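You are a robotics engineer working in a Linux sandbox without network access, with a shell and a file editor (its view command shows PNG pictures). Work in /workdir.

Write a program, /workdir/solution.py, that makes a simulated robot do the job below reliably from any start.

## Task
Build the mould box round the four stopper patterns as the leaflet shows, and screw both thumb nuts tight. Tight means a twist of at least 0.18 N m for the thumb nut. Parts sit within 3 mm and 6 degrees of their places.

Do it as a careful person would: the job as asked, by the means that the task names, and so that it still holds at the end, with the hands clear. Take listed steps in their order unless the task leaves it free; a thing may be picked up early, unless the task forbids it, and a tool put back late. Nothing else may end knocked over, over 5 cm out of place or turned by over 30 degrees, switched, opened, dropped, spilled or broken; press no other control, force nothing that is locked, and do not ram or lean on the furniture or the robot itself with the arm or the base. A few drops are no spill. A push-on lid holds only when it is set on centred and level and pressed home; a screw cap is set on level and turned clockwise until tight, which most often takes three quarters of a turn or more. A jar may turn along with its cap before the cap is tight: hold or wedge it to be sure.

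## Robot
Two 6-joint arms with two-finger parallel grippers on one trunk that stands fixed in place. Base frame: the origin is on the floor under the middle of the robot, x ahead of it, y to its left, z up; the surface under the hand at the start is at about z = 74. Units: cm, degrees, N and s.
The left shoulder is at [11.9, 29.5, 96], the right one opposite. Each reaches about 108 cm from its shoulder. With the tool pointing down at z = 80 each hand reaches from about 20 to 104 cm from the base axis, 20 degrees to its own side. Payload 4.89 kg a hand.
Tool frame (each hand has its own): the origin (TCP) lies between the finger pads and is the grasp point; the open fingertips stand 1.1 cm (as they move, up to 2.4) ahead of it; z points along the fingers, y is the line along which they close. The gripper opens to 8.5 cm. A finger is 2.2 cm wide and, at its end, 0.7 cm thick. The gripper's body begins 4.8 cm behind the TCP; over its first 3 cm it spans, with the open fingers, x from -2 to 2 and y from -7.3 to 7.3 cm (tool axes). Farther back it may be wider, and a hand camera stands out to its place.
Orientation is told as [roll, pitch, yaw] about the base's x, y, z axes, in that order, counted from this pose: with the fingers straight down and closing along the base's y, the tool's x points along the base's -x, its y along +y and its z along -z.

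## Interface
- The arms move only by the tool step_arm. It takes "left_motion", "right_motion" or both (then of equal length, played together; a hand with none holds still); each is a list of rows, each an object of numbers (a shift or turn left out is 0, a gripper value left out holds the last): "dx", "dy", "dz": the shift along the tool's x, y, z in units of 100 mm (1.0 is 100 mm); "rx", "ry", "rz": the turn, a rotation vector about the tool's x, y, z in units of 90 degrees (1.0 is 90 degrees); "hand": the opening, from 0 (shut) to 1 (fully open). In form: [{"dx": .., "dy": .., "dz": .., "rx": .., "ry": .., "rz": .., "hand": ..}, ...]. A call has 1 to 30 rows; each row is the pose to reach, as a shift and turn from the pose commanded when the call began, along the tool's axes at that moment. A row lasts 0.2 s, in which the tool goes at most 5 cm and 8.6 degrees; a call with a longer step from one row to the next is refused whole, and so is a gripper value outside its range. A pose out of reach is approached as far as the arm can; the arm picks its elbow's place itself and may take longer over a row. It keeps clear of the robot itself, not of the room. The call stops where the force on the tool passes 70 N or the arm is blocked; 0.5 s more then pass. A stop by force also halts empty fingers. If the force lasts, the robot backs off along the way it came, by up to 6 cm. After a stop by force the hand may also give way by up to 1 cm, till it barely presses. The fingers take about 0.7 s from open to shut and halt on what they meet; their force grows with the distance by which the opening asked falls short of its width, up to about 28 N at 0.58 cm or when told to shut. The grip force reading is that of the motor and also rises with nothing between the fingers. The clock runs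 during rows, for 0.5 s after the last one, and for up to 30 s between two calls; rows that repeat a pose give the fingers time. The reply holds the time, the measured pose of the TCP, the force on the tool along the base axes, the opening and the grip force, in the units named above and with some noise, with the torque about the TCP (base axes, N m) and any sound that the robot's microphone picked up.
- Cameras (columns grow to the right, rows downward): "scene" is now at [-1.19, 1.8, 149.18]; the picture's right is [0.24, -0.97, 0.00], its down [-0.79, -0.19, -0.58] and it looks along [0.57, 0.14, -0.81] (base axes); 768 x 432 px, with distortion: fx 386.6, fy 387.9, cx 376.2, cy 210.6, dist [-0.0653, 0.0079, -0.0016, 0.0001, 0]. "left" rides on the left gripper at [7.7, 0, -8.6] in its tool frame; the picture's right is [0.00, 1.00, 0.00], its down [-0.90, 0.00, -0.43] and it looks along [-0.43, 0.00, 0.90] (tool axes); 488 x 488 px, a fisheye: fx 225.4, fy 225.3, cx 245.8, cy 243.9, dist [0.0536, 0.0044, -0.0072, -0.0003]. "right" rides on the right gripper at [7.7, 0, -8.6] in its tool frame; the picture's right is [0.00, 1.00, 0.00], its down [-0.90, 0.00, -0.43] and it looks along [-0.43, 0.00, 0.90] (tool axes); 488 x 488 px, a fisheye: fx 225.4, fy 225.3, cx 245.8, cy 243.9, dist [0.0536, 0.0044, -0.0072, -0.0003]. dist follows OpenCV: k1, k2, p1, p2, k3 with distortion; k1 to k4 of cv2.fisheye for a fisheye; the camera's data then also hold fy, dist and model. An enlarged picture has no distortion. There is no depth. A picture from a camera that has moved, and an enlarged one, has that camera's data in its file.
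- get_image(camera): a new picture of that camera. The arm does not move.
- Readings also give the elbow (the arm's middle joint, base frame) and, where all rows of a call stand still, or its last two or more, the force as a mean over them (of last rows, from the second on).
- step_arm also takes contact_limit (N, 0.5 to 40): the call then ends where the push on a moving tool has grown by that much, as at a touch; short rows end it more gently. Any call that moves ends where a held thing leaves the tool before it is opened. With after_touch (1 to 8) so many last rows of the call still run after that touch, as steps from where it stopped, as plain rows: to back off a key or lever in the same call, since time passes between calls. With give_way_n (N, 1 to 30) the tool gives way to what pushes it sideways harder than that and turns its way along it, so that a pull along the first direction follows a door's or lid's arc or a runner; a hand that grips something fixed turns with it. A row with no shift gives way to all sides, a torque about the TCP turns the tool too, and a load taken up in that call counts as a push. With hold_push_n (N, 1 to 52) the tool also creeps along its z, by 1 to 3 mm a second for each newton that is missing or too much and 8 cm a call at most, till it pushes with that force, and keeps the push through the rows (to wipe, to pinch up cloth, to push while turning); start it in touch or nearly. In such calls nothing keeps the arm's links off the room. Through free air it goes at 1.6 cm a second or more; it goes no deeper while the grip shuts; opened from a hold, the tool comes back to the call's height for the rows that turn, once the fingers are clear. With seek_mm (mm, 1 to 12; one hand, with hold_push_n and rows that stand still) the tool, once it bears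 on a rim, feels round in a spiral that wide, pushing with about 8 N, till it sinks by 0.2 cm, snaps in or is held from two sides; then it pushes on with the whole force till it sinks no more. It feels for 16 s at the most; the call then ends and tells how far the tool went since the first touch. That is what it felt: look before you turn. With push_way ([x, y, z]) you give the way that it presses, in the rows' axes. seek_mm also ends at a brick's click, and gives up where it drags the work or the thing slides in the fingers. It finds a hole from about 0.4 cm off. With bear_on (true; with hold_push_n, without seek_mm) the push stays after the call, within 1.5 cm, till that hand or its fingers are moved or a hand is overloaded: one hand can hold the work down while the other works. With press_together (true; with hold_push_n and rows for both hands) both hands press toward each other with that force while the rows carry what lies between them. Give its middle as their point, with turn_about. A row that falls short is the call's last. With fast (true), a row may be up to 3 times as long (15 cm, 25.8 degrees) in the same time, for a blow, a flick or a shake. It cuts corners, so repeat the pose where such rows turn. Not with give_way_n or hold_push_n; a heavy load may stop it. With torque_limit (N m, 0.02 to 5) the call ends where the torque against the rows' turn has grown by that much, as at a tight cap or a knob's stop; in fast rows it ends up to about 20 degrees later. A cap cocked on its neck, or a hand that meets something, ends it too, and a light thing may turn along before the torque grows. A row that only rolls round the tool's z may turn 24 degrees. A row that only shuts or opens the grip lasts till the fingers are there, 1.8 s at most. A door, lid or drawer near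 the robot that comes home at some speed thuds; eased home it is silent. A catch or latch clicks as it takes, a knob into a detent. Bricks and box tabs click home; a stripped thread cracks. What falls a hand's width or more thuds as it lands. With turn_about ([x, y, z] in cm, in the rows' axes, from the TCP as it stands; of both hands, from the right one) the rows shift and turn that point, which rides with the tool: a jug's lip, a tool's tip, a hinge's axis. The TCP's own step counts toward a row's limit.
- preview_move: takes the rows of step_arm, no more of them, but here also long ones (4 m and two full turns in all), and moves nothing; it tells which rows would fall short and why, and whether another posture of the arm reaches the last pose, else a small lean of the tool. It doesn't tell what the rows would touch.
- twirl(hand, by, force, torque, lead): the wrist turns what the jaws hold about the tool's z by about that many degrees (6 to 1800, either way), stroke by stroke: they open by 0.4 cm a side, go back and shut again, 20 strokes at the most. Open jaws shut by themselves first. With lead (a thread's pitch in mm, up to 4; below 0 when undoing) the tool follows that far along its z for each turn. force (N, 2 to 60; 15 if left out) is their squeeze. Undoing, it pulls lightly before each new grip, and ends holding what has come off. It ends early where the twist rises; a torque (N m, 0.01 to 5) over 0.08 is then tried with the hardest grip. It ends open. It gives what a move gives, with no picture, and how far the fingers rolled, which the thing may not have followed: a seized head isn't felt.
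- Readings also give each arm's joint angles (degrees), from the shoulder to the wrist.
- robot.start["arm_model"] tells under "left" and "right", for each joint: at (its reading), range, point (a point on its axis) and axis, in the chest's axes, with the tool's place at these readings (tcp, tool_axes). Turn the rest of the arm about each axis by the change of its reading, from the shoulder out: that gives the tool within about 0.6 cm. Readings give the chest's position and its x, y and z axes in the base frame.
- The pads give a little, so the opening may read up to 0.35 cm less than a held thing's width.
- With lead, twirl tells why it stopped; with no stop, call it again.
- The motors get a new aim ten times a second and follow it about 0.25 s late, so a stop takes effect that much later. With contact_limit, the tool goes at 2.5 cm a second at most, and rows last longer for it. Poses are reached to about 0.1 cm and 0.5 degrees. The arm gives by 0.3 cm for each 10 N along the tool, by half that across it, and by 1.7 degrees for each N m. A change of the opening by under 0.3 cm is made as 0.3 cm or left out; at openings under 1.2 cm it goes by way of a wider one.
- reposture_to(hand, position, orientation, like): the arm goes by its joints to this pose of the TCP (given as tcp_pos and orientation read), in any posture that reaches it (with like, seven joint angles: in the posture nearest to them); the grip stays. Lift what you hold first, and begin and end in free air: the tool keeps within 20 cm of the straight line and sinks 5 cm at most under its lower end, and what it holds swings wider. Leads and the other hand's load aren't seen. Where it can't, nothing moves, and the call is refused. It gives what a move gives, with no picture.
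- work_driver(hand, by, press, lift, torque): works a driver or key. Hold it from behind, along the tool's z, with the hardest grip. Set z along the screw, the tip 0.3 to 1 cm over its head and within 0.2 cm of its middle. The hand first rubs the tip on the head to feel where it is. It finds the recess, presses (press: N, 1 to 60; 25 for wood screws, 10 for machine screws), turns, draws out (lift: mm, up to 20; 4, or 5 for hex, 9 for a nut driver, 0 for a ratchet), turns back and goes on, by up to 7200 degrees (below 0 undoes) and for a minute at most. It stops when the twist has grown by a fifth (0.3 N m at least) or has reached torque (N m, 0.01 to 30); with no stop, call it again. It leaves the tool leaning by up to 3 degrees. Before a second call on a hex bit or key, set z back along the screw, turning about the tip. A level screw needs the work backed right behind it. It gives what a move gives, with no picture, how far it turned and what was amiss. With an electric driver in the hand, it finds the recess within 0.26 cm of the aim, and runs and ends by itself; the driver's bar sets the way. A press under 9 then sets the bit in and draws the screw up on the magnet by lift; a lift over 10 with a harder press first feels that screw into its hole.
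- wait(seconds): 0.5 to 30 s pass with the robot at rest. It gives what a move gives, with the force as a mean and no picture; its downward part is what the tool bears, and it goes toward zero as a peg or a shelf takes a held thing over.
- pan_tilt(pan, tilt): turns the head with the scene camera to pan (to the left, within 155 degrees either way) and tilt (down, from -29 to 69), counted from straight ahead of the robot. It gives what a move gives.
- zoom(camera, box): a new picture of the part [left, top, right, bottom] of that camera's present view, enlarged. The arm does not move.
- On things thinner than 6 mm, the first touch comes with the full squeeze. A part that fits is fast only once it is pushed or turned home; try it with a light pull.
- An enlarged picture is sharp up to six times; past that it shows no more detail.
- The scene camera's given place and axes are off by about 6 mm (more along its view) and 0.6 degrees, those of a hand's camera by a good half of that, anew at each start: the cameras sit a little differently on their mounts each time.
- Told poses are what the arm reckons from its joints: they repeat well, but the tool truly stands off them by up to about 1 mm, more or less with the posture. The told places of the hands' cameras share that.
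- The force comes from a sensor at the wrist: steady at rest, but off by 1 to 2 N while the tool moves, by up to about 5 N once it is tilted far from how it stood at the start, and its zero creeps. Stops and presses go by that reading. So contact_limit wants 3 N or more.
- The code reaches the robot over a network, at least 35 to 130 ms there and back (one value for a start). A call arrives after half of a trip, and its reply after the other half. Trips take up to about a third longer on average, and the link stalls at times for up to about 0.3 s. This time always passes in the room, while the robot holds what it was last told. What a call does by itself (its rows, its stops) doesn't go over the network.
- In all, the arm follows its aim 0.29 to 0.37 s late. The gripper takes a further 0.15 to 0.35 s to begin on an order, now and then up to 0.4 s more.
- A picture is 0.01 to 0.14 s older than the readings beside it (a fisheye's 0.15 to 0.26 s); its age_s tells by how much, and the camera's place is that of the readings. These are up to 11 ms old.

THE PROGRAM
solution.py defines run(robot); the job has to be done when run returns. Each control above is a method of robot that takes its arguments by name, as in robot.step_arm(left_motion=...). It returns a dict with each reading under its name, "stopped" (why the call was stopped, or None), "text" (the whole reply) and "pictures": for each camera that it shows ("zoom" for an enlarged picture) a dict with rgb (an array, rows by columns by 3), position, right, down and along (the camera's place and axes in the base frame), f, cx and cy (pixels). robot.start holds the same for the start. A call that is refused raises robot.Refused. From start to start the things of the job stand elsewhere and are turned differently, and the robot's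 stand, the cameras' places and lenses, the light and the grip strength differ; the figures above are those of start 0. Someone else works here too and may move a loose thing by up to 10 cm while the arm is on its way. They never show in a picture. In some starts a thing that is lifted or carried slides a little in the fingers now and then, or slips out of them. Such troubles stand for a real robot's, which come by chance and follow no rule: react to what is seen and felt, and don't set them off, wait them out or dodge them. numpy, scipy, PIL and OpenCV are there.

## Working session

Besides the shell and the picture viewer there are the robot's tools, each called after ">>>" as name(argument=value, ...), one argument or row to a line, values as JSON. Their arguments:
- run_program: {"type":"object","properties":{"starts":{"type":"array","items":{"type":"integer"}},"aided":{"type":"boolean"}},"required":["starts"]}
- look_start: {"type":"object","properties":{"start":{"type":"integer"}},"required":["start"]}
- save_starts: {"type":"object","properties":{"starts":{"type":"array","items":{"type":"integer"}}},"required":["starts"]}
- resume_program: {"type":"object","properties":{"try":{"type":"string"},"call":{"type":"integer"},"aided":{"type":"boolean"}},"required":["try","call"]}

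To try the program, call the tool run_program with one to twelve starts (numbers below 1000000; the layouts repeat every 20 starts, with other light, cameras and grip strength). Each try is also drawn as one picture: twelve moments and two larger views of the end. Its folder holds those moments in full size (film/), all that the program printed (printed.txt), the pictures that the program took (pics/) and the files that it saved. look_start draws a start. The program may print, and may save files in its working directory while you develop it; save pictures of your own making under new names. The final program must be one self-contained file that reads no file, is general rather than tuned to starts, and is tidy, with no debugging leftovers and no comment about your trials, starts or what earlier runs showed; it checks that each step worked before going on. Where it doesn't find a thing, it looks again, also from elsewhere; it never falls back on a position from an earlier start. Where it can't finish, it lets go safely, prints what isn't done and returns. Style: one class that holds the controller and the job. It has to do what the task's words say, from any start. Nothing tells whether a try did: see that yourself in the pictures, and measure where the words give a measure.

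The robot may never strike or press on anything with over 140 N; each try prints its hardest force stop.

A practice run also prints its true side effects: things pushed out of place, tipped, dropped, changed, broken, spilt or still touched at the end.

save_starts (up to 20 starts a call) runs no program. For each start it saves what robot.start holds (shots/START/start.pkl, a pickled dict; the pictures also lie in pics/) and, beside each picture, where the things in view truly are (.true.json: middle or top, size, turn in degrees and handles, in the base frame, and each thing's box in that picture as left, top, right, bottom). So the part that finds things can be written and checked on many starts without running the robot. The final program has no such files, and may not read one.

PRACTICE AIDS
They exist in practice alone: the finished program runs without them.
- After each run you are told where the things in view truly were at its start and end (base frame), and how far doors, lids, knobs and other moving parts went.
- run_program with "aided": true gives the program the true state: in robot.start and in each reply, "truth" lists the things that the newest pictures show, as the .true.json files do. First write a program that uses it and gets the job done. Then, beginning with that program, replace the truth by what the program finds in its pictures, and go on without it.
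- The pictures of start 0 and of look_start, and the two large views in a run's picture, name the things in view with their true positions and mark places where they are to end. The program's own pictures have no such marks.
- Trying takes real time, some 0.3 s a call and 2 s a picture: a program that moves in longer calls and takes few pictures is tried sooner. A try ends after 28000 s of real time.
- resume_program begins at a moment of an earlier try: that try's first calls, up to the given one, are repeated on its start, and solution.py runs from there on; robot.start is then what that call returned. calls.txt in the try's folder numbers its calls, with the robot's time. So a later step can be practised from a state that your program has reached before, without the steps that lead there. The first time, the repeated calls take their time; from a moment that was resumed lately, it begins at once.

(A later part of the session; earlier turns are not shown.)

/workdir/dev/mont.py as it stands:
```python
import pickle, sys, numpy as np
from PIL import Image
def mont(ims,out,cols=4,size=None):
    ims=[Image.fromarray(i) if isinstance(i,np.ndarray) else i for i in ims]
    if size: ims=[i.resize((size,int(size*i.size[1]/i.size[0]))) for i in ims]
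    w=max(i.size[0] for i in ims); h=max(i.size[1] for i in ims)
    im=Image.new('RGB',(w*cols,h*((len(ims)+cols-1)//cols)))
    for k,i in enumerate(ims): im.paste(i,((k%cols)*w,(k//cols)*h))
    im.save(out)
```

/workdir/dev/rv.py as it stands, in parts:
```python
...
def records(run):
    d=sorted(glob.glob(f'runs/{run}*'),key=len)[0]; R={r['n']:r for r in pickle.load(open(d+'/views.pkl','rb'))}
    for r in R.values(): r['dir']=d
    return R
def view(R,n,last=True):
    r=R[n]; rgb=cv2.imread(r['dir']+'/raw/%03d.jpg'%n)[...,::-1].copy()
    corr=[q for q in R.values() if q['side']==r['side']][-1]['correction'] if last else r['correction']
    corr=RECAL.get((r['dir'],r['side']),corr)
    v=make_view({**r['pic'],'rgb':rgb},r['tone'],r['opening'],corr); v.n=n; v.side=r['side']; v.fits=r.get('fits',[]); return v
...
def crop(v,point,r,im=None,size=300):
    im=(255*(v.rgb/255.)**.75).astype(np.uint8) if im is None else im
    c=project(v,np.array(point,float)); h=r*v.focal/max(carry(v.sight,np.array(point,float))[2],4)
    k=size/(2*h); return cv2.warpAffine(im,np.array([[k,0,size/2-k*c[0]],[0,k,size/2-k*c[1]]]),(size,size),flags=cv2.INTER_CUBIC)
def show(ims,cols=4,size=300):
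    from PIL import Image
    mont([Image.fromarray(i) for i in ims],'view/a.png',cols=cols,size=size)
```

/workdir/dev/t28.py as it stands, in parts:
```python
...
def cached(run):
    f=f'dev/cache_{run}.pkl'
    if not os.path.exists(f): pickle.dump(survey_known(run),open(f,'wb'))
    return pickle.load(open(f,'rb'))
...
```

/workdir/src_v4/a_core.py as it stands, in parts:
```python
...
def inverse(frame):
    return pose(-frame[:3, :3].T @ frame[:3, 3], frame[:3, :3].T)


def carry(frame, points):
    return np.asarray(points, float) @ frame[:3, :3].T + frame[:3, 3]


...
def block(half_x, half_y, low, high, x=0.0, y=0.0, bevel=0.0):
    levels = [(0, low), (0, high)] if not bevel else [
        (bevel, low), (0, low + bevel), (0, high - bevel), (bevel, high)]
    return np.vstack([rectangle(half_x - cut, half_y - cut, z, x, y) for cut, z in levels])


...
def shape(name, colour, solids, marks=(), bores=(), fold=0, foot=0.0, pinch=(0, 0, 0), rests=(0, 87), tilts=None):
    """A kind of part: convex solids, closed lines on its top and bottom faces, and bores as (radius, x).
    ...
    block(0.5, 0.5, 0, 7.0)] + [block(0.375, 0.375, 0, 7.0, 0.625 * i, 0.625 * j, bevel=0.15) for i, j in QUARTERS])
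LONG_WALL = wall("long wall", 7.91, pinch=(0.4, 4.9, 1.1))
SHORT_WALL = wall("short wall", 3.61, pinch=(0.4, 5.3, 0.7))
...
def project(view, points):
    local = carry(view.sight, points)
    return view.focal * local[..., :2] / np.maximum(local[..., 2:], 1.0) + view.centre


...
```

```bash
cd /workdir; for s in 17 10 4 16; do echo "## $s"; grep -E "^TRIAL|^TROUBLE" runs/015_start$s/log.txt | sed 's/TRIAL //; s/long wall //; s/True/T/; s/TROUBLE.*the long wall/!/' | awk '{ if ($1 ~ /^[ABCD]$/) printf "%s:%s,%s,%s,F%s%s ", $1,$8,$10,$12,$14,($16>5.6?"":" FAIL"); else printf "[%s] ", $0 }'; echo; done
```

```text
## 17
A:75.93,0.01,6.01,F-0.80 B:75.55,0.33,6.01,F5.70 C:75.44,0.45,6.01,F7.30 D:75.68,0.20,6.01,F7.20 A:75.76,0.12,6.01,F1.50 B:75.56,0.31,6.01,F4.50 C:75.47,0.40,6.01,F7.80 D:75.69,0.19,6.01,F5.70 A:75.71,0.19,6.01,F2.60 B:75.55,0.35,6.04,F5.10 C:75.67,0.21,6.01,F3.50 D:75.71,0.15,6.01,F6.50 A:75.94,0.02,6.04,F-1.00 [TROUBLE LookupError('the is not where it was')] C:75.46,0.42,6.04,F6.50 D:75.71,0.20,6.04,F7.90 A:75.89,0.01,6.01,F-1.00 B:75.54,0.35,6.04,F5.30 C:75.63,0.25,6.04,F3.90 D:75.69,0.18,6.01,F7.10 A:75.84,0.04,6.04,F0.20 B:75.77,0.13,6.04,F1.30 C:75.46,0.42,6.01,F7.90 D:75.70,0.18,6.01,F6.30 A:75.76,0.15,6.04,F2.30 B:75.59,0.31,6.01,F4.60 C:75.45,0.45,6.04,F6.40 [TROUBLE LookupError('the is not where it was')] A:75.98,0.26,5.71,F4.60 FAIL B:75.57,0.32,6.01,F6.10 C:75.65,0.24,6.01,F3.90 D:75.87,0.01,6.01,F9.10 A:75.72,0.15,6.04,F2.00 B:75.51,0.39,6.04,F6.60 C:75.47,0.42,6.04,F8.70 D:75.69,0.18,6.01,F5.90 
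## 10
A:75.94,0.04,6.00,F1.10 B:75.79,0.06,6.04,F3.00 C:75.46,0.41,6.00,F9.40 D:75.70,0.16,6.00,F6.00 A:75.91,0.00,6.00,F-0.10 B:75.75,0.13,6.00,F1.40 C:75.65,0.24,6.00,F6.10 D:75.71,0.16,6.00,F7.60 A:75.91,0.04,6.00,F1.50 B:75.78,0.10,6.04,F2.10 [TROUBLE LookupError('the is not where it was')] D:75.69,0.18,6.04,F7.70 A:75.93,0.01,6.00,F0.00 B:75.84,0.03,6.00,F1.70 C:75.65,0.22,6.04,F5.70 D:75.70,0.18,6.00,F8.10 A:75.92,0.01,6.00,F-0.10 B:75.83,0.07,6.00,F2.40 C:75.64,0.24,6.00,F5.70 D:75.72,0.17,6.00,F9.10 A:75.93,0.50,4.92,F12.00 FAIL B:75.83,0.05,6.04,F1.50 C:75.65,0.22,6.00,F5.80 D:75.74,0.13,6.00,F6.80 [TROUBLE LookupError('the is not where it was')] [TROUBLE LookupError('the is not where it was')] C:75.68,0.19,6.00,F6.00 D:75.71,0.15,6.00,F8.40 A:75.72,0.16,6.00,F5.10 B:75.75,0.15,6.04,F1.90 C:75.68,0.21,6.00,F3.80 D:75.69,0.20,6.00,F10.00 A:75.91,0.01,6.00,F0.10 B:75.83,0.08,6.00,F2.50 C:75.65,0.23,6.08,F7.00 
## 4
A:75.98,0.49,4.65,F0.80 FAIL B:75.56,0.33,6.05,F5.60 C:75.49,0.40,6.05,F8.50 D:75.72,0.17,5.98,F7.00 A:75.95,0.01,5.98,F-0.40 B:75.60,0.29,5.98,F5.70 C:75.66,0.22,5.98,F4.70 D:75.72,0.16,6.05,F6.20 [TROUBLE LookupError('the is not where it was')] B:75.61,0.27,5.98,F5.60 C:75.49,0.39,6.05,F8.40 D:75.70,0.17,5.98,F7.00 A:75.94,0.00,5.98,F-0.50 B:75.60,0.30,5.98,F5.90 C:75.64,0.24,6.05,F4.90 D:75.71,0.17,5.98,F8.20 A:75.94,0.01,5.98,F-0.20 B:75.82,0.05,5.98,F1.80 C:75.49,0.39,6.05,F7.50 D:75.71,0.17,6.05,F6.60 A:75.80,0.09,6.05,F1.70 B:75.63,0.26,5.98,F4.80 
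## 16
A:75.98,0.36,5.36,F9.00 FAIL B:75.83,0.08,6.00,F1.70 C:75.68,0.23,6.00,F6.40 D:75.74,0.15,6.05,F7.20 A:75.81,0.09,6.00,F1.80 B:75.78,0.12,6.00,F1.00 C:75.69,0.21,6.00,F4.60 D:75.72,0.19,6.00,F7.60 A:75.98,0.24,5.84,F6.40 FAIL B:75.82,0.09,6.05,F2.40 C:75.67,0.20,6.00,F4.50 
```

```bash
cd /workdir && grep -B2 "not where it was" runs/015_start1[07]/log.txt | grep "fit part" | cut -c1-170; sed -n 1,60p dev/rv.py
```

```text
runs/015_start10/log.txt-  fit part #74 long wall [52.27,27.76,74.44] yaw -0.32 d [-7.13,0.26,0.03] [0.,-0.3,-0.] q 0.00 sup 0.49
runs/015_start10/log.txt-  fit part #110 long wall [54.01,28.55,75.53] yaw 0.76 d [-4.41,1.12,-0.45] [0.,0.45,-0.02] q 0.43 sup 0.47
runs/015_start10/log.txt-  fit part #120 long wall [57.38,28.35,74.2] yaw -179.63 d [-1.01,-0.,0.03] [-0.,-0.2,-0.] q -0.39 sup 0.44
runs/015_start17/log.txt-  fit part #78 long wall [41.69,14.86,74.23] yaw 0.77 d [1.42,0.,-2.] [-0.,-0.73,0.] q 0.70 sup 0.55
runs/015_start17/log.txt-  fit part #113 long wall [40.87,23.66,74.86] yaw 2.74 d [1.62,0.25,-0.4] [0.,0.79,-0.02] q 0.81 sup 0.41
import sys,pickle,time,glob,json; sys.path[:0]=['src','dev']
from a_core import *
import a_core
from mont import mont
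np.set_printoptions(precision=2,suppress=True,linewidth=200)
KINDS={k.name:k for k in LOOSE_KINDS+[PLATE]}
import os
RECAL=pickle.load(open('dev/recal.pkl','rb')) if os.path.exists('dev/recal.pkl') else {}
def records(run):
    d=sorted(glob.glob(f'runs/{run}*'),key=len)[0]; R={r['n']:r for r in pickle.load(open(d+'/views.pkl','rb'))}
    for r in R.values(): r['dir']=d
    return R
def view(R,n,last=True):
    r=R[n]; rgb=cv2.imread(r['dir']+'/raw/%03d.jpg'%n)[...,::-1].copy()
    corr=[q for q in R.values() if q['side']==r['side']][-1]['correction'] if last else r['correction']
    corr=RECAL.get((r['dir'],r['side']),corr)
    v=make_view({**r['pic'],'rgb':rgb},r['tone'],r['opening'],corr); v.n=n; v.side=r['side']; v.fits=r.get('fits',[]); return v
def draw(v,kind,T,im=None,col=(0,255,255)):
    im=(255*(v.rgb/255.)**.75).astype(np.uint8) if im is None else im
    p,n,o=trace(v,kind,T)
    for u in project(v,carry(T,p)):
        if 0<=u[0]<im.shape[1]-1 and 0<=u[1]<im.shape[0]-1: im[int(round(u[1])),int(round(u[0]))]=col
    return im
def classes(v):
    out=np.zeros(v.rgb.shape,np.float32)
    for c,col in dict(table=(90,60,40),white=(255,255,255),black=(255,0,255),red=(255,0,0),green=(0,255,0),blue=(0,0,255),yellow=(255,255,0),orange=(255,128,0)).items():
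        s=colour_score(v,c)[...,None]; out=out*(1-s)+s*np.array(col)
    return (out*(0.3+0.7*v.free[...,None])).astype(np.uint8)
class _D:
    verbose=False
    def log(s,*a):
        if s.verbose: print(*[np.round(x,2) if isinstance(x,(float,np.ndarray)) else x for x in a])
a_core.dev=_D()
KINDS.update({k.name:k for k in WALLS})
def survey_of(run):
    R=records(run); V=[view(R,n) for n in range(1,25)]
    d=R[1]['dir']; l=[x for x in open(d+'/log.txt') if x.startswith('survey')][0].split()
    x,y=eval(l[2]); return R,V,upright(x,y,74,float(l[3]))
def search_of(run,n):
    R=records(run+'/' if False else run); s=R[n]['search']; V=[view(R,m) for m in s['views']]
    for v,f in zip(V,s['free']): v.raw_free=v.free; v.free=np.unpackbits(f)[:v.free.size].reshape(v.free.shape).astype(np.float32)
    low=np.unpackbits(s['low'])[:len(MAP_X)*len(MAP_Y)].reshape(len(MAP_X),-1)>0
    return V,KINDS[s['kind']],low,s
def crop(v,point,r,im=None,size=300):
    im=(255*(v.rgb/255.)**.75).astype(np.uint8) if im is None else im
    c=project(v,np.array(point,float)); h=r*v.focal/max(carry(v.sight,np.array(point,float))[2],4)
    k=size/(2*h); return cv2.warpAffine(im,np.array([[k,0,size/2-k*c[0]],[0,k,size/2-k*c[1]]]),(size,size),flags=cv2.INTER_CUBIC)
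def show(ims,cols=4,size=300):
    from PIL import Image
    mont([Image.fromarray(i) for i in ims],'view/a.png',cols=cols,size=size)
```

```bash
cd /workdir && cat > dev/t42.py <<'E'
from t28 import *
ims=[]
STAND=shape("stand","wood",[block(0.6,2.6,-1.2,0,x) for x in(-7.5,7.5)]+[block(7.5,.6,-1.2,-.4)],marks=[])
for run,ns in (('014_start17',(314,324)),('014_start7',(128,125))):
    c=cached(run); T=[T for n,T in c['parts'] if n=='clamp bar'][0]; R=records(run)
    for n in ns:
        v=view(R,n); im=np.ascontiguousarray((255*(v.rgb/255.)**.75).astype(np.uint8))
        z=2; p=carry(T,(0 if run[-2:]=='17' else 7.5*np.sign((inverse(T)@[65.8,-12,74,1])[0]),0,0)); r=10 if run[-2:]=='17' else 5
        for s in STAND.solids:
            u=project(v,carry(T,s)); cv2.polylines(im,[np.round(u[4:]*16).astype(np.int32)],True,(0,255,255),1,shift=4)
        ims.append(crop(v,p,r,im,400))
R=records('015_start10')
for n in (73,74,110,120): ims.append(cv2.imread(glob.glob(f'runs/015_start10/ov/{n:03d}_*')[0])[...,::-1].copy())
show(ims,4,380)
E
python dev/t42.py
```

```text
(no output)
```

View /workdir/view/a.png

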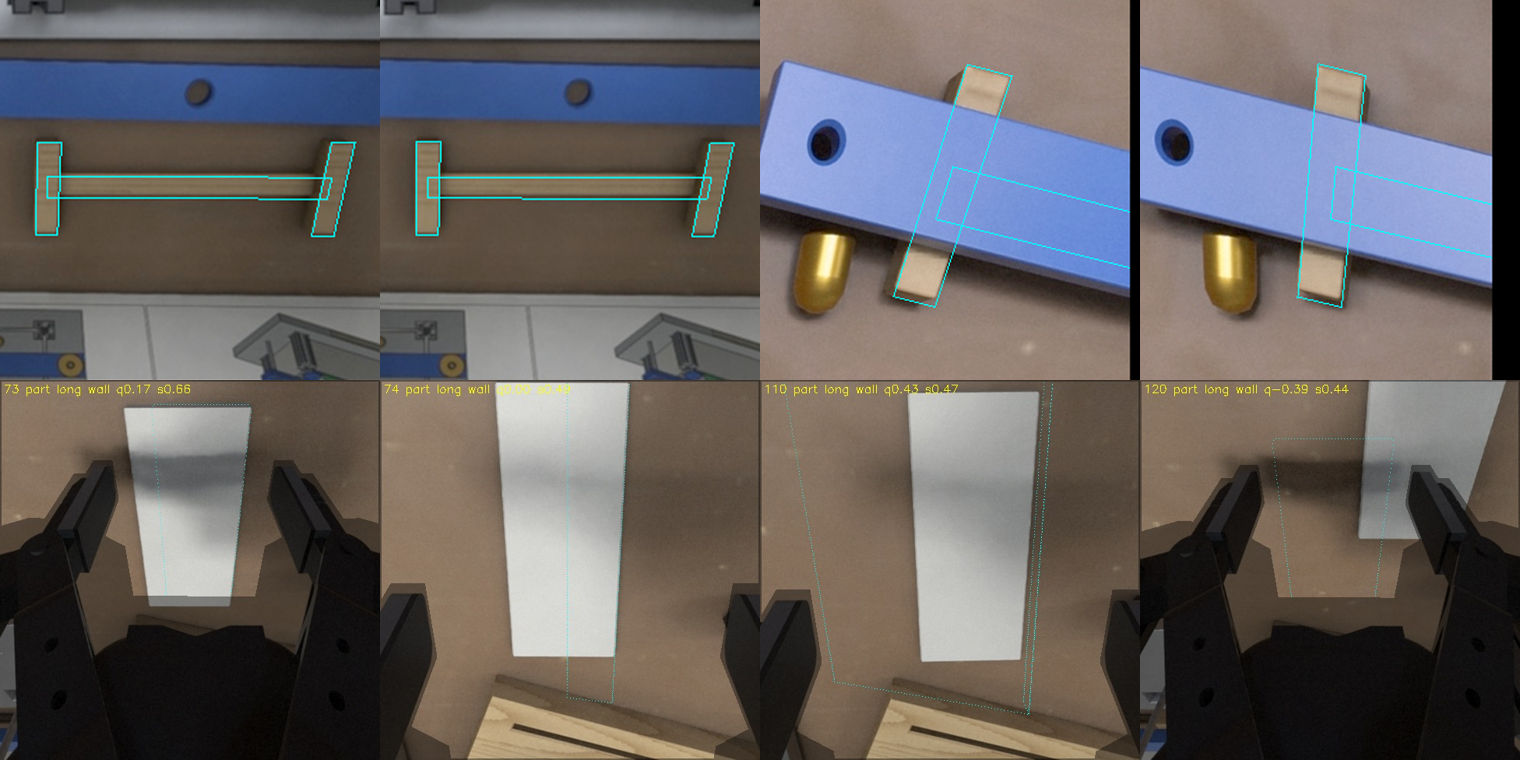

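```bash
cd /workdir && wc -l src/*.py && sed -n 1,420p src/a_core.py
```

```text
  1255 src/a_core.py
   824 src/b_job.py
    57 src/dev.py
  2136 total
"""Builds the mould box of the leaflet with two arms and their hand cameras.

Lengths are in cm and angles in degrees. A pose is a 4 x 4 matrix. A part's own
frame has its origin in the middle of its foot and z upward, as it is built in.
"""
import re
from collections import Counter
from functools import lru_cache
from itertools import combinations, product, takewhile
from types import SimpleNamespace

import cv2
import numpy as np
from scipy import ndimage
from scipy.optimize import least_squares
from scipy.spatial import ConvexHull
from scipy.spatial.transform import Rotation

# ---------------------------------------------------------------------- geometry

UP = np.array([0.0, 0.0, 1.0])
TOOL_DOWN = np.diag([-1.0, 1.0, -1.0])


def turn(vector):
    return Rotation.from_rotvec(np.asarray(vector, float), degrees=True).as_matrix()


def turn_vector(matrix):
    return Rotation.from_matrix(matrix[:3, :3]).as_rotvec(degrees=True)


def pose(place=(0, 0, 0), axes=np.eye(3)):
    matrix = np.eye(4)
    matrix[:3, :3], matrix[:3, 3] = axes, place
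    return matrix


def upright(x, y, z, yaw=0.0):
    return pose((x, y, z), turn((0, 0, yaw)))


def nudge(step):
    """The pose of a shift (first three numbers) and a rotation vector (last three)."""
    return pose(step[:3], turn(step[3:]))


def step_of(frame):
    return np.r_[frame[:3, 3], turn_vector(frame)]


def raised(frame, height):
    return pose(height * UP) @ frame


def inverse(frame):
    return pose(-frame[:3, :3].T @ frame[:3, 3], frame[:3, :3].T)


def carry(frame, points):
    return np.asarray(points, float) @ frame[:3, :3].T + frame[:3, 3]


def yaw_of(frame):
    return np.degrees(np.arctan2(frame[1, 0], frame[0, 0]))


def tilt_of(frame):
    return np.degrees(np.arccos(np.clip(frame[2, 2], -1, 1)))


def wrap(angle, period=360.0):
    return (angle + period / 2) % period - period / 2


def gap(first, second):
    """The distance of two poses, seen from above."""
    return float(np.hypot(*(first[:2, 3] - second[:2, 3])))


def circle(radius, z, x=0.0, y=0.0, count=40):
    angle = np.linspace(0, 2 * np.pi, count, endpoint=False)
    return np.c_[x + radius * np.cos(angle), y + radius * np.sin(angle), np.full(count, z)]


def rectangle(half_x, half_y, z, x=0.0, y=0.0):
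    return np.array([(x + i * half_x, y + j * half_y, z)
                     for i, j in ((1, 1), (-1, 1), (-1, -1), (1, -1))], float)


def lathe(profile, x=0.0, y=0.0, count=40):
    """The corners of a convex body of revolution, from its (radius, z) profile."""
    return np.vstack([circle(radius, z, x, y, count) for radius, z in profile])


def block(half_x, half_y, low, high, x=0.0, y=0.0, bevel=0.0):
    levels = [(0, low), (0, high)] if not bevel else [
        (bevel, low), (0, low + bevel), (0, high - bevel), (bevel, high)]
    return np.vstack([rectangle(half_x - cut, half_y - cut, z, x, y) for cut, z in levels])


# ---------------------------------------------------------------------- the kit

TABLE = 74.0
DECK = 1.8                          # the top of the base plate, over its foot
QUARTERS = ((1, 1), (-1, 1), (-1, -1), (1, -1))
RING_X = (-5.1, -1.7, 1.7, 5.1)
DOME_PINS = [(3.4 * i, 2.72 * j) for i, j in QUARTERS]
POCKET_X, POCKET_Y, POCKET_DEPTH = 8.5, 4.2, 1.0
POCKETS = [(POCKET_X * i, POCKET_Y * j) for i, j in QUARTERS]
STUD_X, STUD_TOP = 11.2, 9.7
WALL_HEIGHT, BAR_HEIGHT = 6.0, 1.0
SHANK = lathe([(1.06, 0), (1.06, 1.9)])


def shape(name, colour, solids, marks=(), bores=(), fold=0, foot=0.0, pinch=(0, 0, 0), rests=(0, 87), tilts=None):
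    """A kind of part: convex solids, closed lines on its top and bottom faces, and bores as (radius, x).

    After fold degrees it looks the same again (0 if round), and it is laid out foot cm over
    the table. pinch tells how wide it is where it is gripped, how high up that is, and how
    far the fingertips reach past there. rests are the tilts at which it may be laid on the table,
    and tilts (about its x and y) those at which it is looked for after a fall."""
    corners = np.vstack(solids)
    half, height = np.abs(corners[:, :2]).max(0), corners[:, 2].max()
    bores = [[circle(radius, z, x) for z in (0, height)] for radius, x in bores]
    return SimpleNamespace(name=name, colour=colour, solids=solids, corners=corners, bores=bores, fold=fold,
                           marks=list(marks) + sum(bores, []), foot=foot, half=half, height=height, rests=rests,
                           tilts=tilts or [(tilt, 0) for tilt in range(0, 91 if fold >= 90 else 181, 30)],
                           width=pinch[0], waist=pinch[1], bite=pinch[2], size=max(half[0], height / 2),
                           flat=fold == 180, ends_alike=fold >= 90)


def wall(name, half, pinch):
    return shape(name, "white", [block(half, 0.205, 0, WALL_HEIGHT)], fold=180, foot=0.5, pinch=pinch, rests=(0, 90),
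                 marks=[rectangle(half, 0.205, z) for z in (0, WALL_HEIGHT)], tilts=[(0, 0), (45, 0), (90, 0)])


def octagon(profile):
    return lathe(profile, count=8) @ turn((0, 0, 22.5))


PLATE = shape("base plate", "white", [block(12.785, 6.78, DECK - 0.01, DECK)], fold=180, marks=(
    [circle(1.33, DECK, x) for x in RING_X] + [rectangle(1.15, 1.15, DECK, x, y) for x, y in POCKETS]))
STUDS = shape("studs", "white", [lathe([(0.3, DECK), (0.3, STUD_TOP)], i * STUD_X, count=12) for i in (-1, 1)])
PINS = shape("pins", "white", [lathe([(0.3, DECK), (0.3, DECK + 1.05)], x, count=12) for x in RING_X]
             + [lathe([(0.26, DECK), (0.26, DECK + 0.7)], x, y, count=12) for x, y in DOME_PINS])
PATTERNS = {
    "red": shape("ball pattern", "red", pinch=(2.72, 3.05, 1.1), solids=[SHANK, lathe(
        [(1.38 * np.sin(a), 3.05 + 1.38 * np.cos(a)) for a in np.linspace(0.05, 2.6, 16)])]),
    "yellow": shape("faceted pattern", "yellow", pinch=(2.6, 3.05, 1.1), fold=45, marks=[octagon([(0.71, 4.45)])],
                    solids=[SHANK, octagon([(1.0, 1.9), (1.43, 2.53), (1.43, 3.59), (0.71, 4.45)])],
                    rests=(0, 87, 180)),
    "green": shape("pointed pattern", "green", pinch=(2.62, 2.7, 1.1), solids=[SHANK, lathe(
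        [(1.0, 1.9), (1.23, 2.15), (1.32, 2.6), (1.2, 3.2), (0.95, 3.8), (0.18, 5.03)])]),
    "blue": shape("drum pattern", "blue", pinch=(2.68, 2.8, 1.1), rests=(0, 87, 180), solids=[SHANK, lathe(
        [(1.06, 1.85), (1.35, 2.0), (1.35, 3.52), (1.16, 3.91)])]),
}
DOME = shape("locating dome", "yellow", pinch=(1.38, 0.75, 0.45), rests=(0, 90), tilts=[(0, 0), (90, 0)],
             solids=[lathe([(0.68, 0)] + [(0.68 * np.cos(a), 1.19 + 0.58 * np.sin(a))
                                          for a in np.linspace(0, 1.5, 7)])])
POST = shape("corner post", "black", pinch=(2.0, 5.7, 1.2), fold=90, rests=(0, 90), solids=[
    block(0.5, 0.5, 0, 7.0)] + [block(0.375, 0.375, 0, 7.0, 0.625 * i, 0.625 * j, bevel=0.15) for i, j in QUARTERS])
LONG_WALL = wall("long wall", 7.91, pinch=(0.4, 4.9, 1.1))
SHORT_WALL = wall("short wall", 3.61, pinch=(0.4, 5.3, 0.7))
WALLS = (LONG_WALL, SHORT_WALL)
BAR = shape("clamp bar", "blue", [block(12.79, 1.405, 0, BAR_HEIGHT)], pinch=(2.8, 0.5, 0.8), fold=180, foot=1.2,
            bores=((0.7, 0), (0.48, -STUD_X), (0.48, STUD_X)), rests=(0, 90),
            tilts=[(0, 0), (90, 0), (0, 10), (0, 22), (60, 15)])
NUT = shape("thumb nut", "yellow", pinch=(2.72, 0.9, 0.55), rests=(0, 90, 180),
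            marks=[circle(0.44, 1.39), circle(0.75, 0)],
            solids=[lathe([(0.75, 0), (0.75, 0.39)]), lathe([(1.41, 0.39), (1.41, 1.32), (1.34, 1.39)])])
FUNNEL = shape("funnel", "orange", pinch=(4.38, 3.75, 1.0), rests=(0, 62, 88, 180), marks=[circle(2.07, 4.24)],
               solids=[lathe([(0.51, 0), (0.51, 1.3)]), lathe([(0.7, 1.3), (2.2, 3.23), (2.2, 4.24)])])
RACK = shape("rack", "wood", [block(10.0, 6.4, -0.5, 1.4)])
SLOTS = [(LONG_WALL, 0, 4.4), (LONG_WALL, 0, 0), (SHORT_WALL, -4.8, -4.4), (SHORT_WALL, 4.8, -4.4)]
RACKED = shape("racked walls", "white", [kind.corners + (x, y, 0) for kind, x, y in SLOTS], fold=180, foot=0.5)
LOOSE_KINDS = [BAR, FUNNEL, *PATTERNS.values(), NUT, POST, DOME]


def placed(kind, frame):
    return [carry(frame, solid) for solid in kind.solids]


def solids_of(things):
    return [solid for kind, frame in things for solid in placed(kind, frame)]


def middle_of(kind, frame):
    return carry(frame, (0, 0, kind.height / 2))


def heights(kind, frame):
    return carry(frame, kind.corners)[:, 2]


def turned(kind, vector):
    """A turn about the part's middle, in its own frame."""
    return pose((0, 0, kind.height / 2), turn(vector)) @ pose((0, 0, -kind.height / 2))


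def on_table(kind, frame):
    return raised(frame, TABLE - heights(kind, frame).min())


def levelled(kind, frame):
    """The pose, turned about the part's middle till its axis is plumb or the nearest of its flat sides is level."""
    axis, middle = np.abs(frame[2, :3]).argmax() if kind.ends_alike else 2, middle_of(kind, frame)
    swing, _ = Rotation.align_vectors(UP, np.copysign(1, frame[2, axis]) * frame[:3, axis])
    return pose(middle, swing.as_matrix()) @ pose(-middle) @ frame


def spins(kind):
    """The turns of a part's frame that leave its shape as it is."""
    flips = [pose(), turned(kind, (180, 0, 0))][:1 + kind.ends_alike]
    return [flip @ upright(0, 0, 0, angle) for flip, angle in product(flips, range(0, 360, kind.fold or 15))]


def is_home(kind, place, frame):
    """Whether a part's pose is within the allowed distance and tilt of its place."""
    return (np.linalg.norm(middle_of(kind, place) - middle_of(kind, frame)) < 0.28
            and tilt_of(inverse(place) @ frame) < 5)


def leaflet(colours):
    """The seats on the plate for each of the leaflet's steps, given the colours of the plate's rings.

    A seat's pose is that of the gripped part, with the fingers closing along its y. It may
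    be turned by the turns. The part is caught depth cm over it, the hand keeps aside of
    the part's axis by that much along the plate's y, and it may lean if it is roomy."""
    def seat(kind, x, y, z, depth, yaw=0.0, turns=(0, 180), aside=0.0, roomy=False):
        return SimpleNamespace(kind=kind, pose=upright(x, y, z, yaw), depth=depth, turns=turns,
                               aside=aside, roomy=roomy, filled=False)

    rim = DECK + WALL_HEIGHT
    top = rim + BAR_HEIGHT
    return [[seat(PATTERNS[colour], x, 0, DECK, 1.05, 22.5 * (colour == "yellow"))
             for colour, x in zip(colours, RING_X)],
            [seat(DOME, x, y, DECK, 0.7, 90, aside=0.4 * np.sign(y)) for x, y in DOME_PINS],
            [seat(POST, x, y, DECK - POCKET_DEPTH, POCKET_DEPTH, turns=range(0, 360, 90)) for x, y in POCKETS],
            [seat(LONG_WALL, 0, i * POCKET_Y, DECK, WALL_HEIGHT, roomy=True) for i in (-1, 1)]
            + [seat(SHORT_WALL, i * POCKET_X, 0, DECK, WALL_HEIGHT, 90, roomy=True) for i in (-1, 1)],
            [seat(BAR, 0, 0, rim, STUD_TOP - rim, roomy=True)],
            [seat(NUT, i * STUD_X, 0, top, STUD_TOP - top, turns=range(0, 360, 30)) for i in (-1, 1)],
            [seat(FUNNEL, 0, 0, top - 1.3, 1.3, turns=range(0, 360, 30), roomy=True)]]


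# ---------------------------------------------------------------------- the arms

SIDES = {"left": 1, "right": -1}
WIDE_OPEN = 8.5
GAPE = 1.4          # how much wider than a part the fingers open
MOUNT = pose((7.68, 0, -8.555), turn((0, -25.54, 0)) @ turn((0, 0, 90)))     # a hand's camera, as told


def other_side(side):
    return "left" if side == "right" else "right"


def tip_reach(opening):
    """How far the fingertips stand ahead of the TCP."""
    return float(np.interp(opening, (0.5, 1.45, 2.65, 4.43, 6.05, 8.53), (2.44, 2.42, 2.38, 2.19, 1.87, 1.07)))


def finger_solids(opening):
    """Pads, their backs and the linkages, in the tool frame."""
    tip, inner, solids = tip_reach(opening), opening / 2, []
    for side in (-1, 1):
        linkage = [(1.5, inner, tip - 3.8), (1.5, inner + 1.4, tip - 3.7), (1.3, inner + 3.3, tip - 4.3),
                   (1.9, inner / 2, -3.6), (1.3, 7.0, -7.0), (1.5, 6.8, -8.2), (2.0, 0.5, -8.2)]
        solids += [block(1.1, 0.35, tip - 3.8, tip, y=side * (inner + 0.35)),
                   block(0.8, 0.35, tip - 4.2, tip - 0.6, y=side * (inner + 1.05)),
                   np.array([(i * x, side * y, z) for x, y, z in linkage for i in (-1, 1)])]
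    return solids


PALM = block(1.5, 2.0, -8.0, -4.6)
HAND_BODY = [PALM, lathe([(3.8, -22.0), (3.8, -10.0)], count=12),
             block(1.3, 1.8, -12.0, -8.2, x=-4.3), block(1.8, 1.4, -12.0, -8.2, x=8.1)]


def edge_points(solid, spacing=1.0):
    """Points along the edges of a convex solid."""
    edges = {tuple(sorted(pair)) for face in ConvexHull(solid).simplices for pair in combinations(face, 2)}
    points = np.vstack([np.linspace(solid[i], solid[j], int(np.linalg.norm(solid[i] - solid[j]) / spacing) + 2)
                        for i, j in edges])
    return points[np.unique(np.round(points / (0.6 * spacing)), axis=0, return_index=True)[1]]


@lru_cache(maxsize=None)
def hand_points(opening):
    return np.vstack([edge_points(solid, 0.9) for solid in finger_solids(opening)]
                     + [edge_points(solid, 2.5) for solid in HAND_BODY])


def box_points(low, high, spacing):
    """Points all over the faces of a box."""
    grid = np.array(list(product(*(np.linspace(a, b, int(np.ceil((b - a) / spacing)) + 1) for a, b in zip(low, high)))))
    return grid[(np.isclose(grid, low) | np.isclose(grid, high)).any(1)]


@lru_cache(maxsize=None)
def pad_points(opening):
    """Points all over the pads and their backs, in the tool frame."""
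    solids = finger_solids(opening)
    return np.vstack([box_points(solid.min(0), solid.max(0), 0.55) for solid in solids[:2] + solids[3:5]])


def hand_pose(place, yaw, lean=0.0):
    """The tool pointing down, with its fingertips swung ahead about their closing line by lean."""
    return pose(place, turn((0, 0, yaw)) @ turn((0, -lean, 0)) @ TOOL_DOWN)


def posture(side, tool):
    """How the arm stands with the tool at a pose: what is left of its reach and of its wrist's
    roll, the tool's yaw counted on from the arm's heading, and the wrist's joints."""
    shoulder = np.array([6.0, 42.0 * SIDES[side], 96.0])
    wrist = tool[:3, 3] - 24.2 * tool[:3, 2]
    out = wrist - shoulder
    heading = np.arctan2(out[1], out[0]) + SIDES[side] * np.arcsin(13.4 / max(np.hypot(*out[:2]), 13.4))
    across = np.array([-np.sin(heading), np.cos(heading), 0.0])
    link = np.cross(tool[:3, 2], across)
    link /= np.linalg.norm(link)
    forearm = wrist - 10 * link + 13.4 * SIDES[side] * across
    span = np.linalg.norm(forearm - shoulder)
    roll = np.degrees(np.arccos(np.clip(-link @ tool[:3, 0], -1, 1)))
    twist = wrap(np.degrees(np.arctan2(-tool[0, 1], tool[1, 1]) - heading))
    return SimpleNamespace(reach=min(81.7 - span, span - 21), roll=175 - max(roll, abs(twist)),
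                           yaw=np.degrees(heading) + twist, joints=np.array([wrist, wrist - 10 * link, forearm]))


def reachable(side, tool):
    arm = posture(side, tool)
    return arm.reach > 1.0 and arm.roll > 8


def strain(side, tool):
    """A cost that rises as the arm nears its limits or reaches across to the other side."""
    arm = posture(side, tool)
    return (2 * ramp(arm.reach, 8, 1) + ramp(arm.roll, 60, 8) + 0.2 * ramp(arm.roll, 175, 60)
            + 3 * ramp(tool[1, 3] * SIDES[side], 0, -45))


def crowding(room):
    """A cost that rises as the room round the hand shrinks."""
    return float(np.interp(room, (-3, 0, 0.4, 1.0, 2.0), (60, 25, 8, 1.5, 0)))


def pinching(room):
    """The like for the room round the pads, where that is known exactly."""
    return float(np.interp(room, (-1, -0.1, 0, 0.1, 0.25, 0.6), (80, 30, 14, 7, 2, 0)))


def pulled_in(side, tool):
    """The pose, shifted toward the shoulder as far as the arm's reach calls for."""
    inward = np.array([6.0, 42.0 * SIDES[side], tool[2, 3]]) - tool[:3, 3]
    for _ in range(4):
        short = 0.9 - posture(side, tool).reach
        if short < 0.01 or np.linalg.norm(inward) < 50:
            break
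        tool = pose(short * inward / np.linalg.norm(inward)) @ tool
    return tool


def between(side, start, goal, stride=4.0):
    """Poses from start to goal, a row apart, that keep the wrist's roll within its range."""
    yaws = [posture(side, tool).yaw for tool in (start, goal)]
    swings = [turn_vector(turn((0, 0, -yaw)) @ tool[:3, :3] @ TOOL_DOWN) for yaw, tool in zip(yaws, (start, goal))]
    shift, swing = goal[:3, 3] - start[:3, 3], swings[1] - swings[0]
    count = int(max(np.linalg.norm(shift) / stride, np.hypot(yaws[1] - yaws[0], np.linalg.norm(swing)) / 7.8)) + 1
    return [pose(start[:3, 3] + share * shift, turn((0, 0, yaws[0] + share * (yaws[1] - yaws[0])))
                 @ turn(swings[0] + share * swing) @ TOOL_DOWN) for share in np.arange(1, count + 1) / count]


def route(side, start, goal, z, back):
    """Poses that go up to the level z, across (back cm nearer to the robot) and down to the goal."""
    high = [raised(tool, max(z - tool[2, 3], 0)) for tool in (start, goal)]
    near = [pose((-np.clip(tool[0, 3] - 60, 0, back), 0, 0)) @ tool for tool in high]
    corners = [start, high[0], near[0], near[1], high[1], goal]
    return [pulled_in(side, tool) for first, second in zip(corners, corners[1:])
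            if second is goal or not np.allclose(first, second) for tool in between(side, first, second)]


# ---------------------------------------------------------------------- grips


def pinch_pose(kind, slant, pitch=0.0, aside=0.0):
    """The tool's pose in the frame of a part that it grips.

    Both are tipped about the closing line: the part by pitch, and the tool by slant. A slanting
    hand grips near the pads' lower corner, and a part on its side is gripped well off its foot."""
    corner = 0.7 * np.clip(slant / 30, -1, 1)
    waist = max(kind.waist, 1.1) if 45 < abs(pitch) < 135 else kind.waist
    pad = np.array([corner + aside, 0, tip_reach(kind.width) - kind.bite])
    return hand_pose((0, 0, waist), 0, pitch + slant) @ pose(-pad)


def edge_pinch(kind):
    """The tool's pose in the frame of a flat part that it grips by its long edges, near one end."""
    place = (min(kind.half[0] - 0.7, 5.0), tip_reach(kind.height) - kind.half[1] + 0.05, kind.height / 2)
    return pose(place, turn((90, 0, 0)))


def fingertips(opening):
    return rectangle(1.1, opening / 2 + 0.7, tip_reach(opening))


def grasp_of(width, cost=0.0, **others):
    """A way to take hold of a part, which is as wide as that between the fingers.

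    spin turns the part's frame so that the fingers close along its y, or along its z if they take it
    edgewise. The part is tipped by pitch and the tool by slant. steps counts how often the part has to be
    laid down before it can be brought upright. A rough grasp only serves to get the part into the open,
    with the tool set off by shift along its y. With a way, the part is not lifted but dragged that far."""
    return SimpleNamespace(**{"width": width, "cost": cost, "opening": width + GAPE, "spin": pose(), "edgewise": False,
                              "pitch": 0, "slant": 0, "steps": 0, "rough": False, "shift": 0, "way": None, **others})


def grasps(kind, frame):
    """The ways to grip a part squarely where it rests, the handiest first."""
    found = []
```

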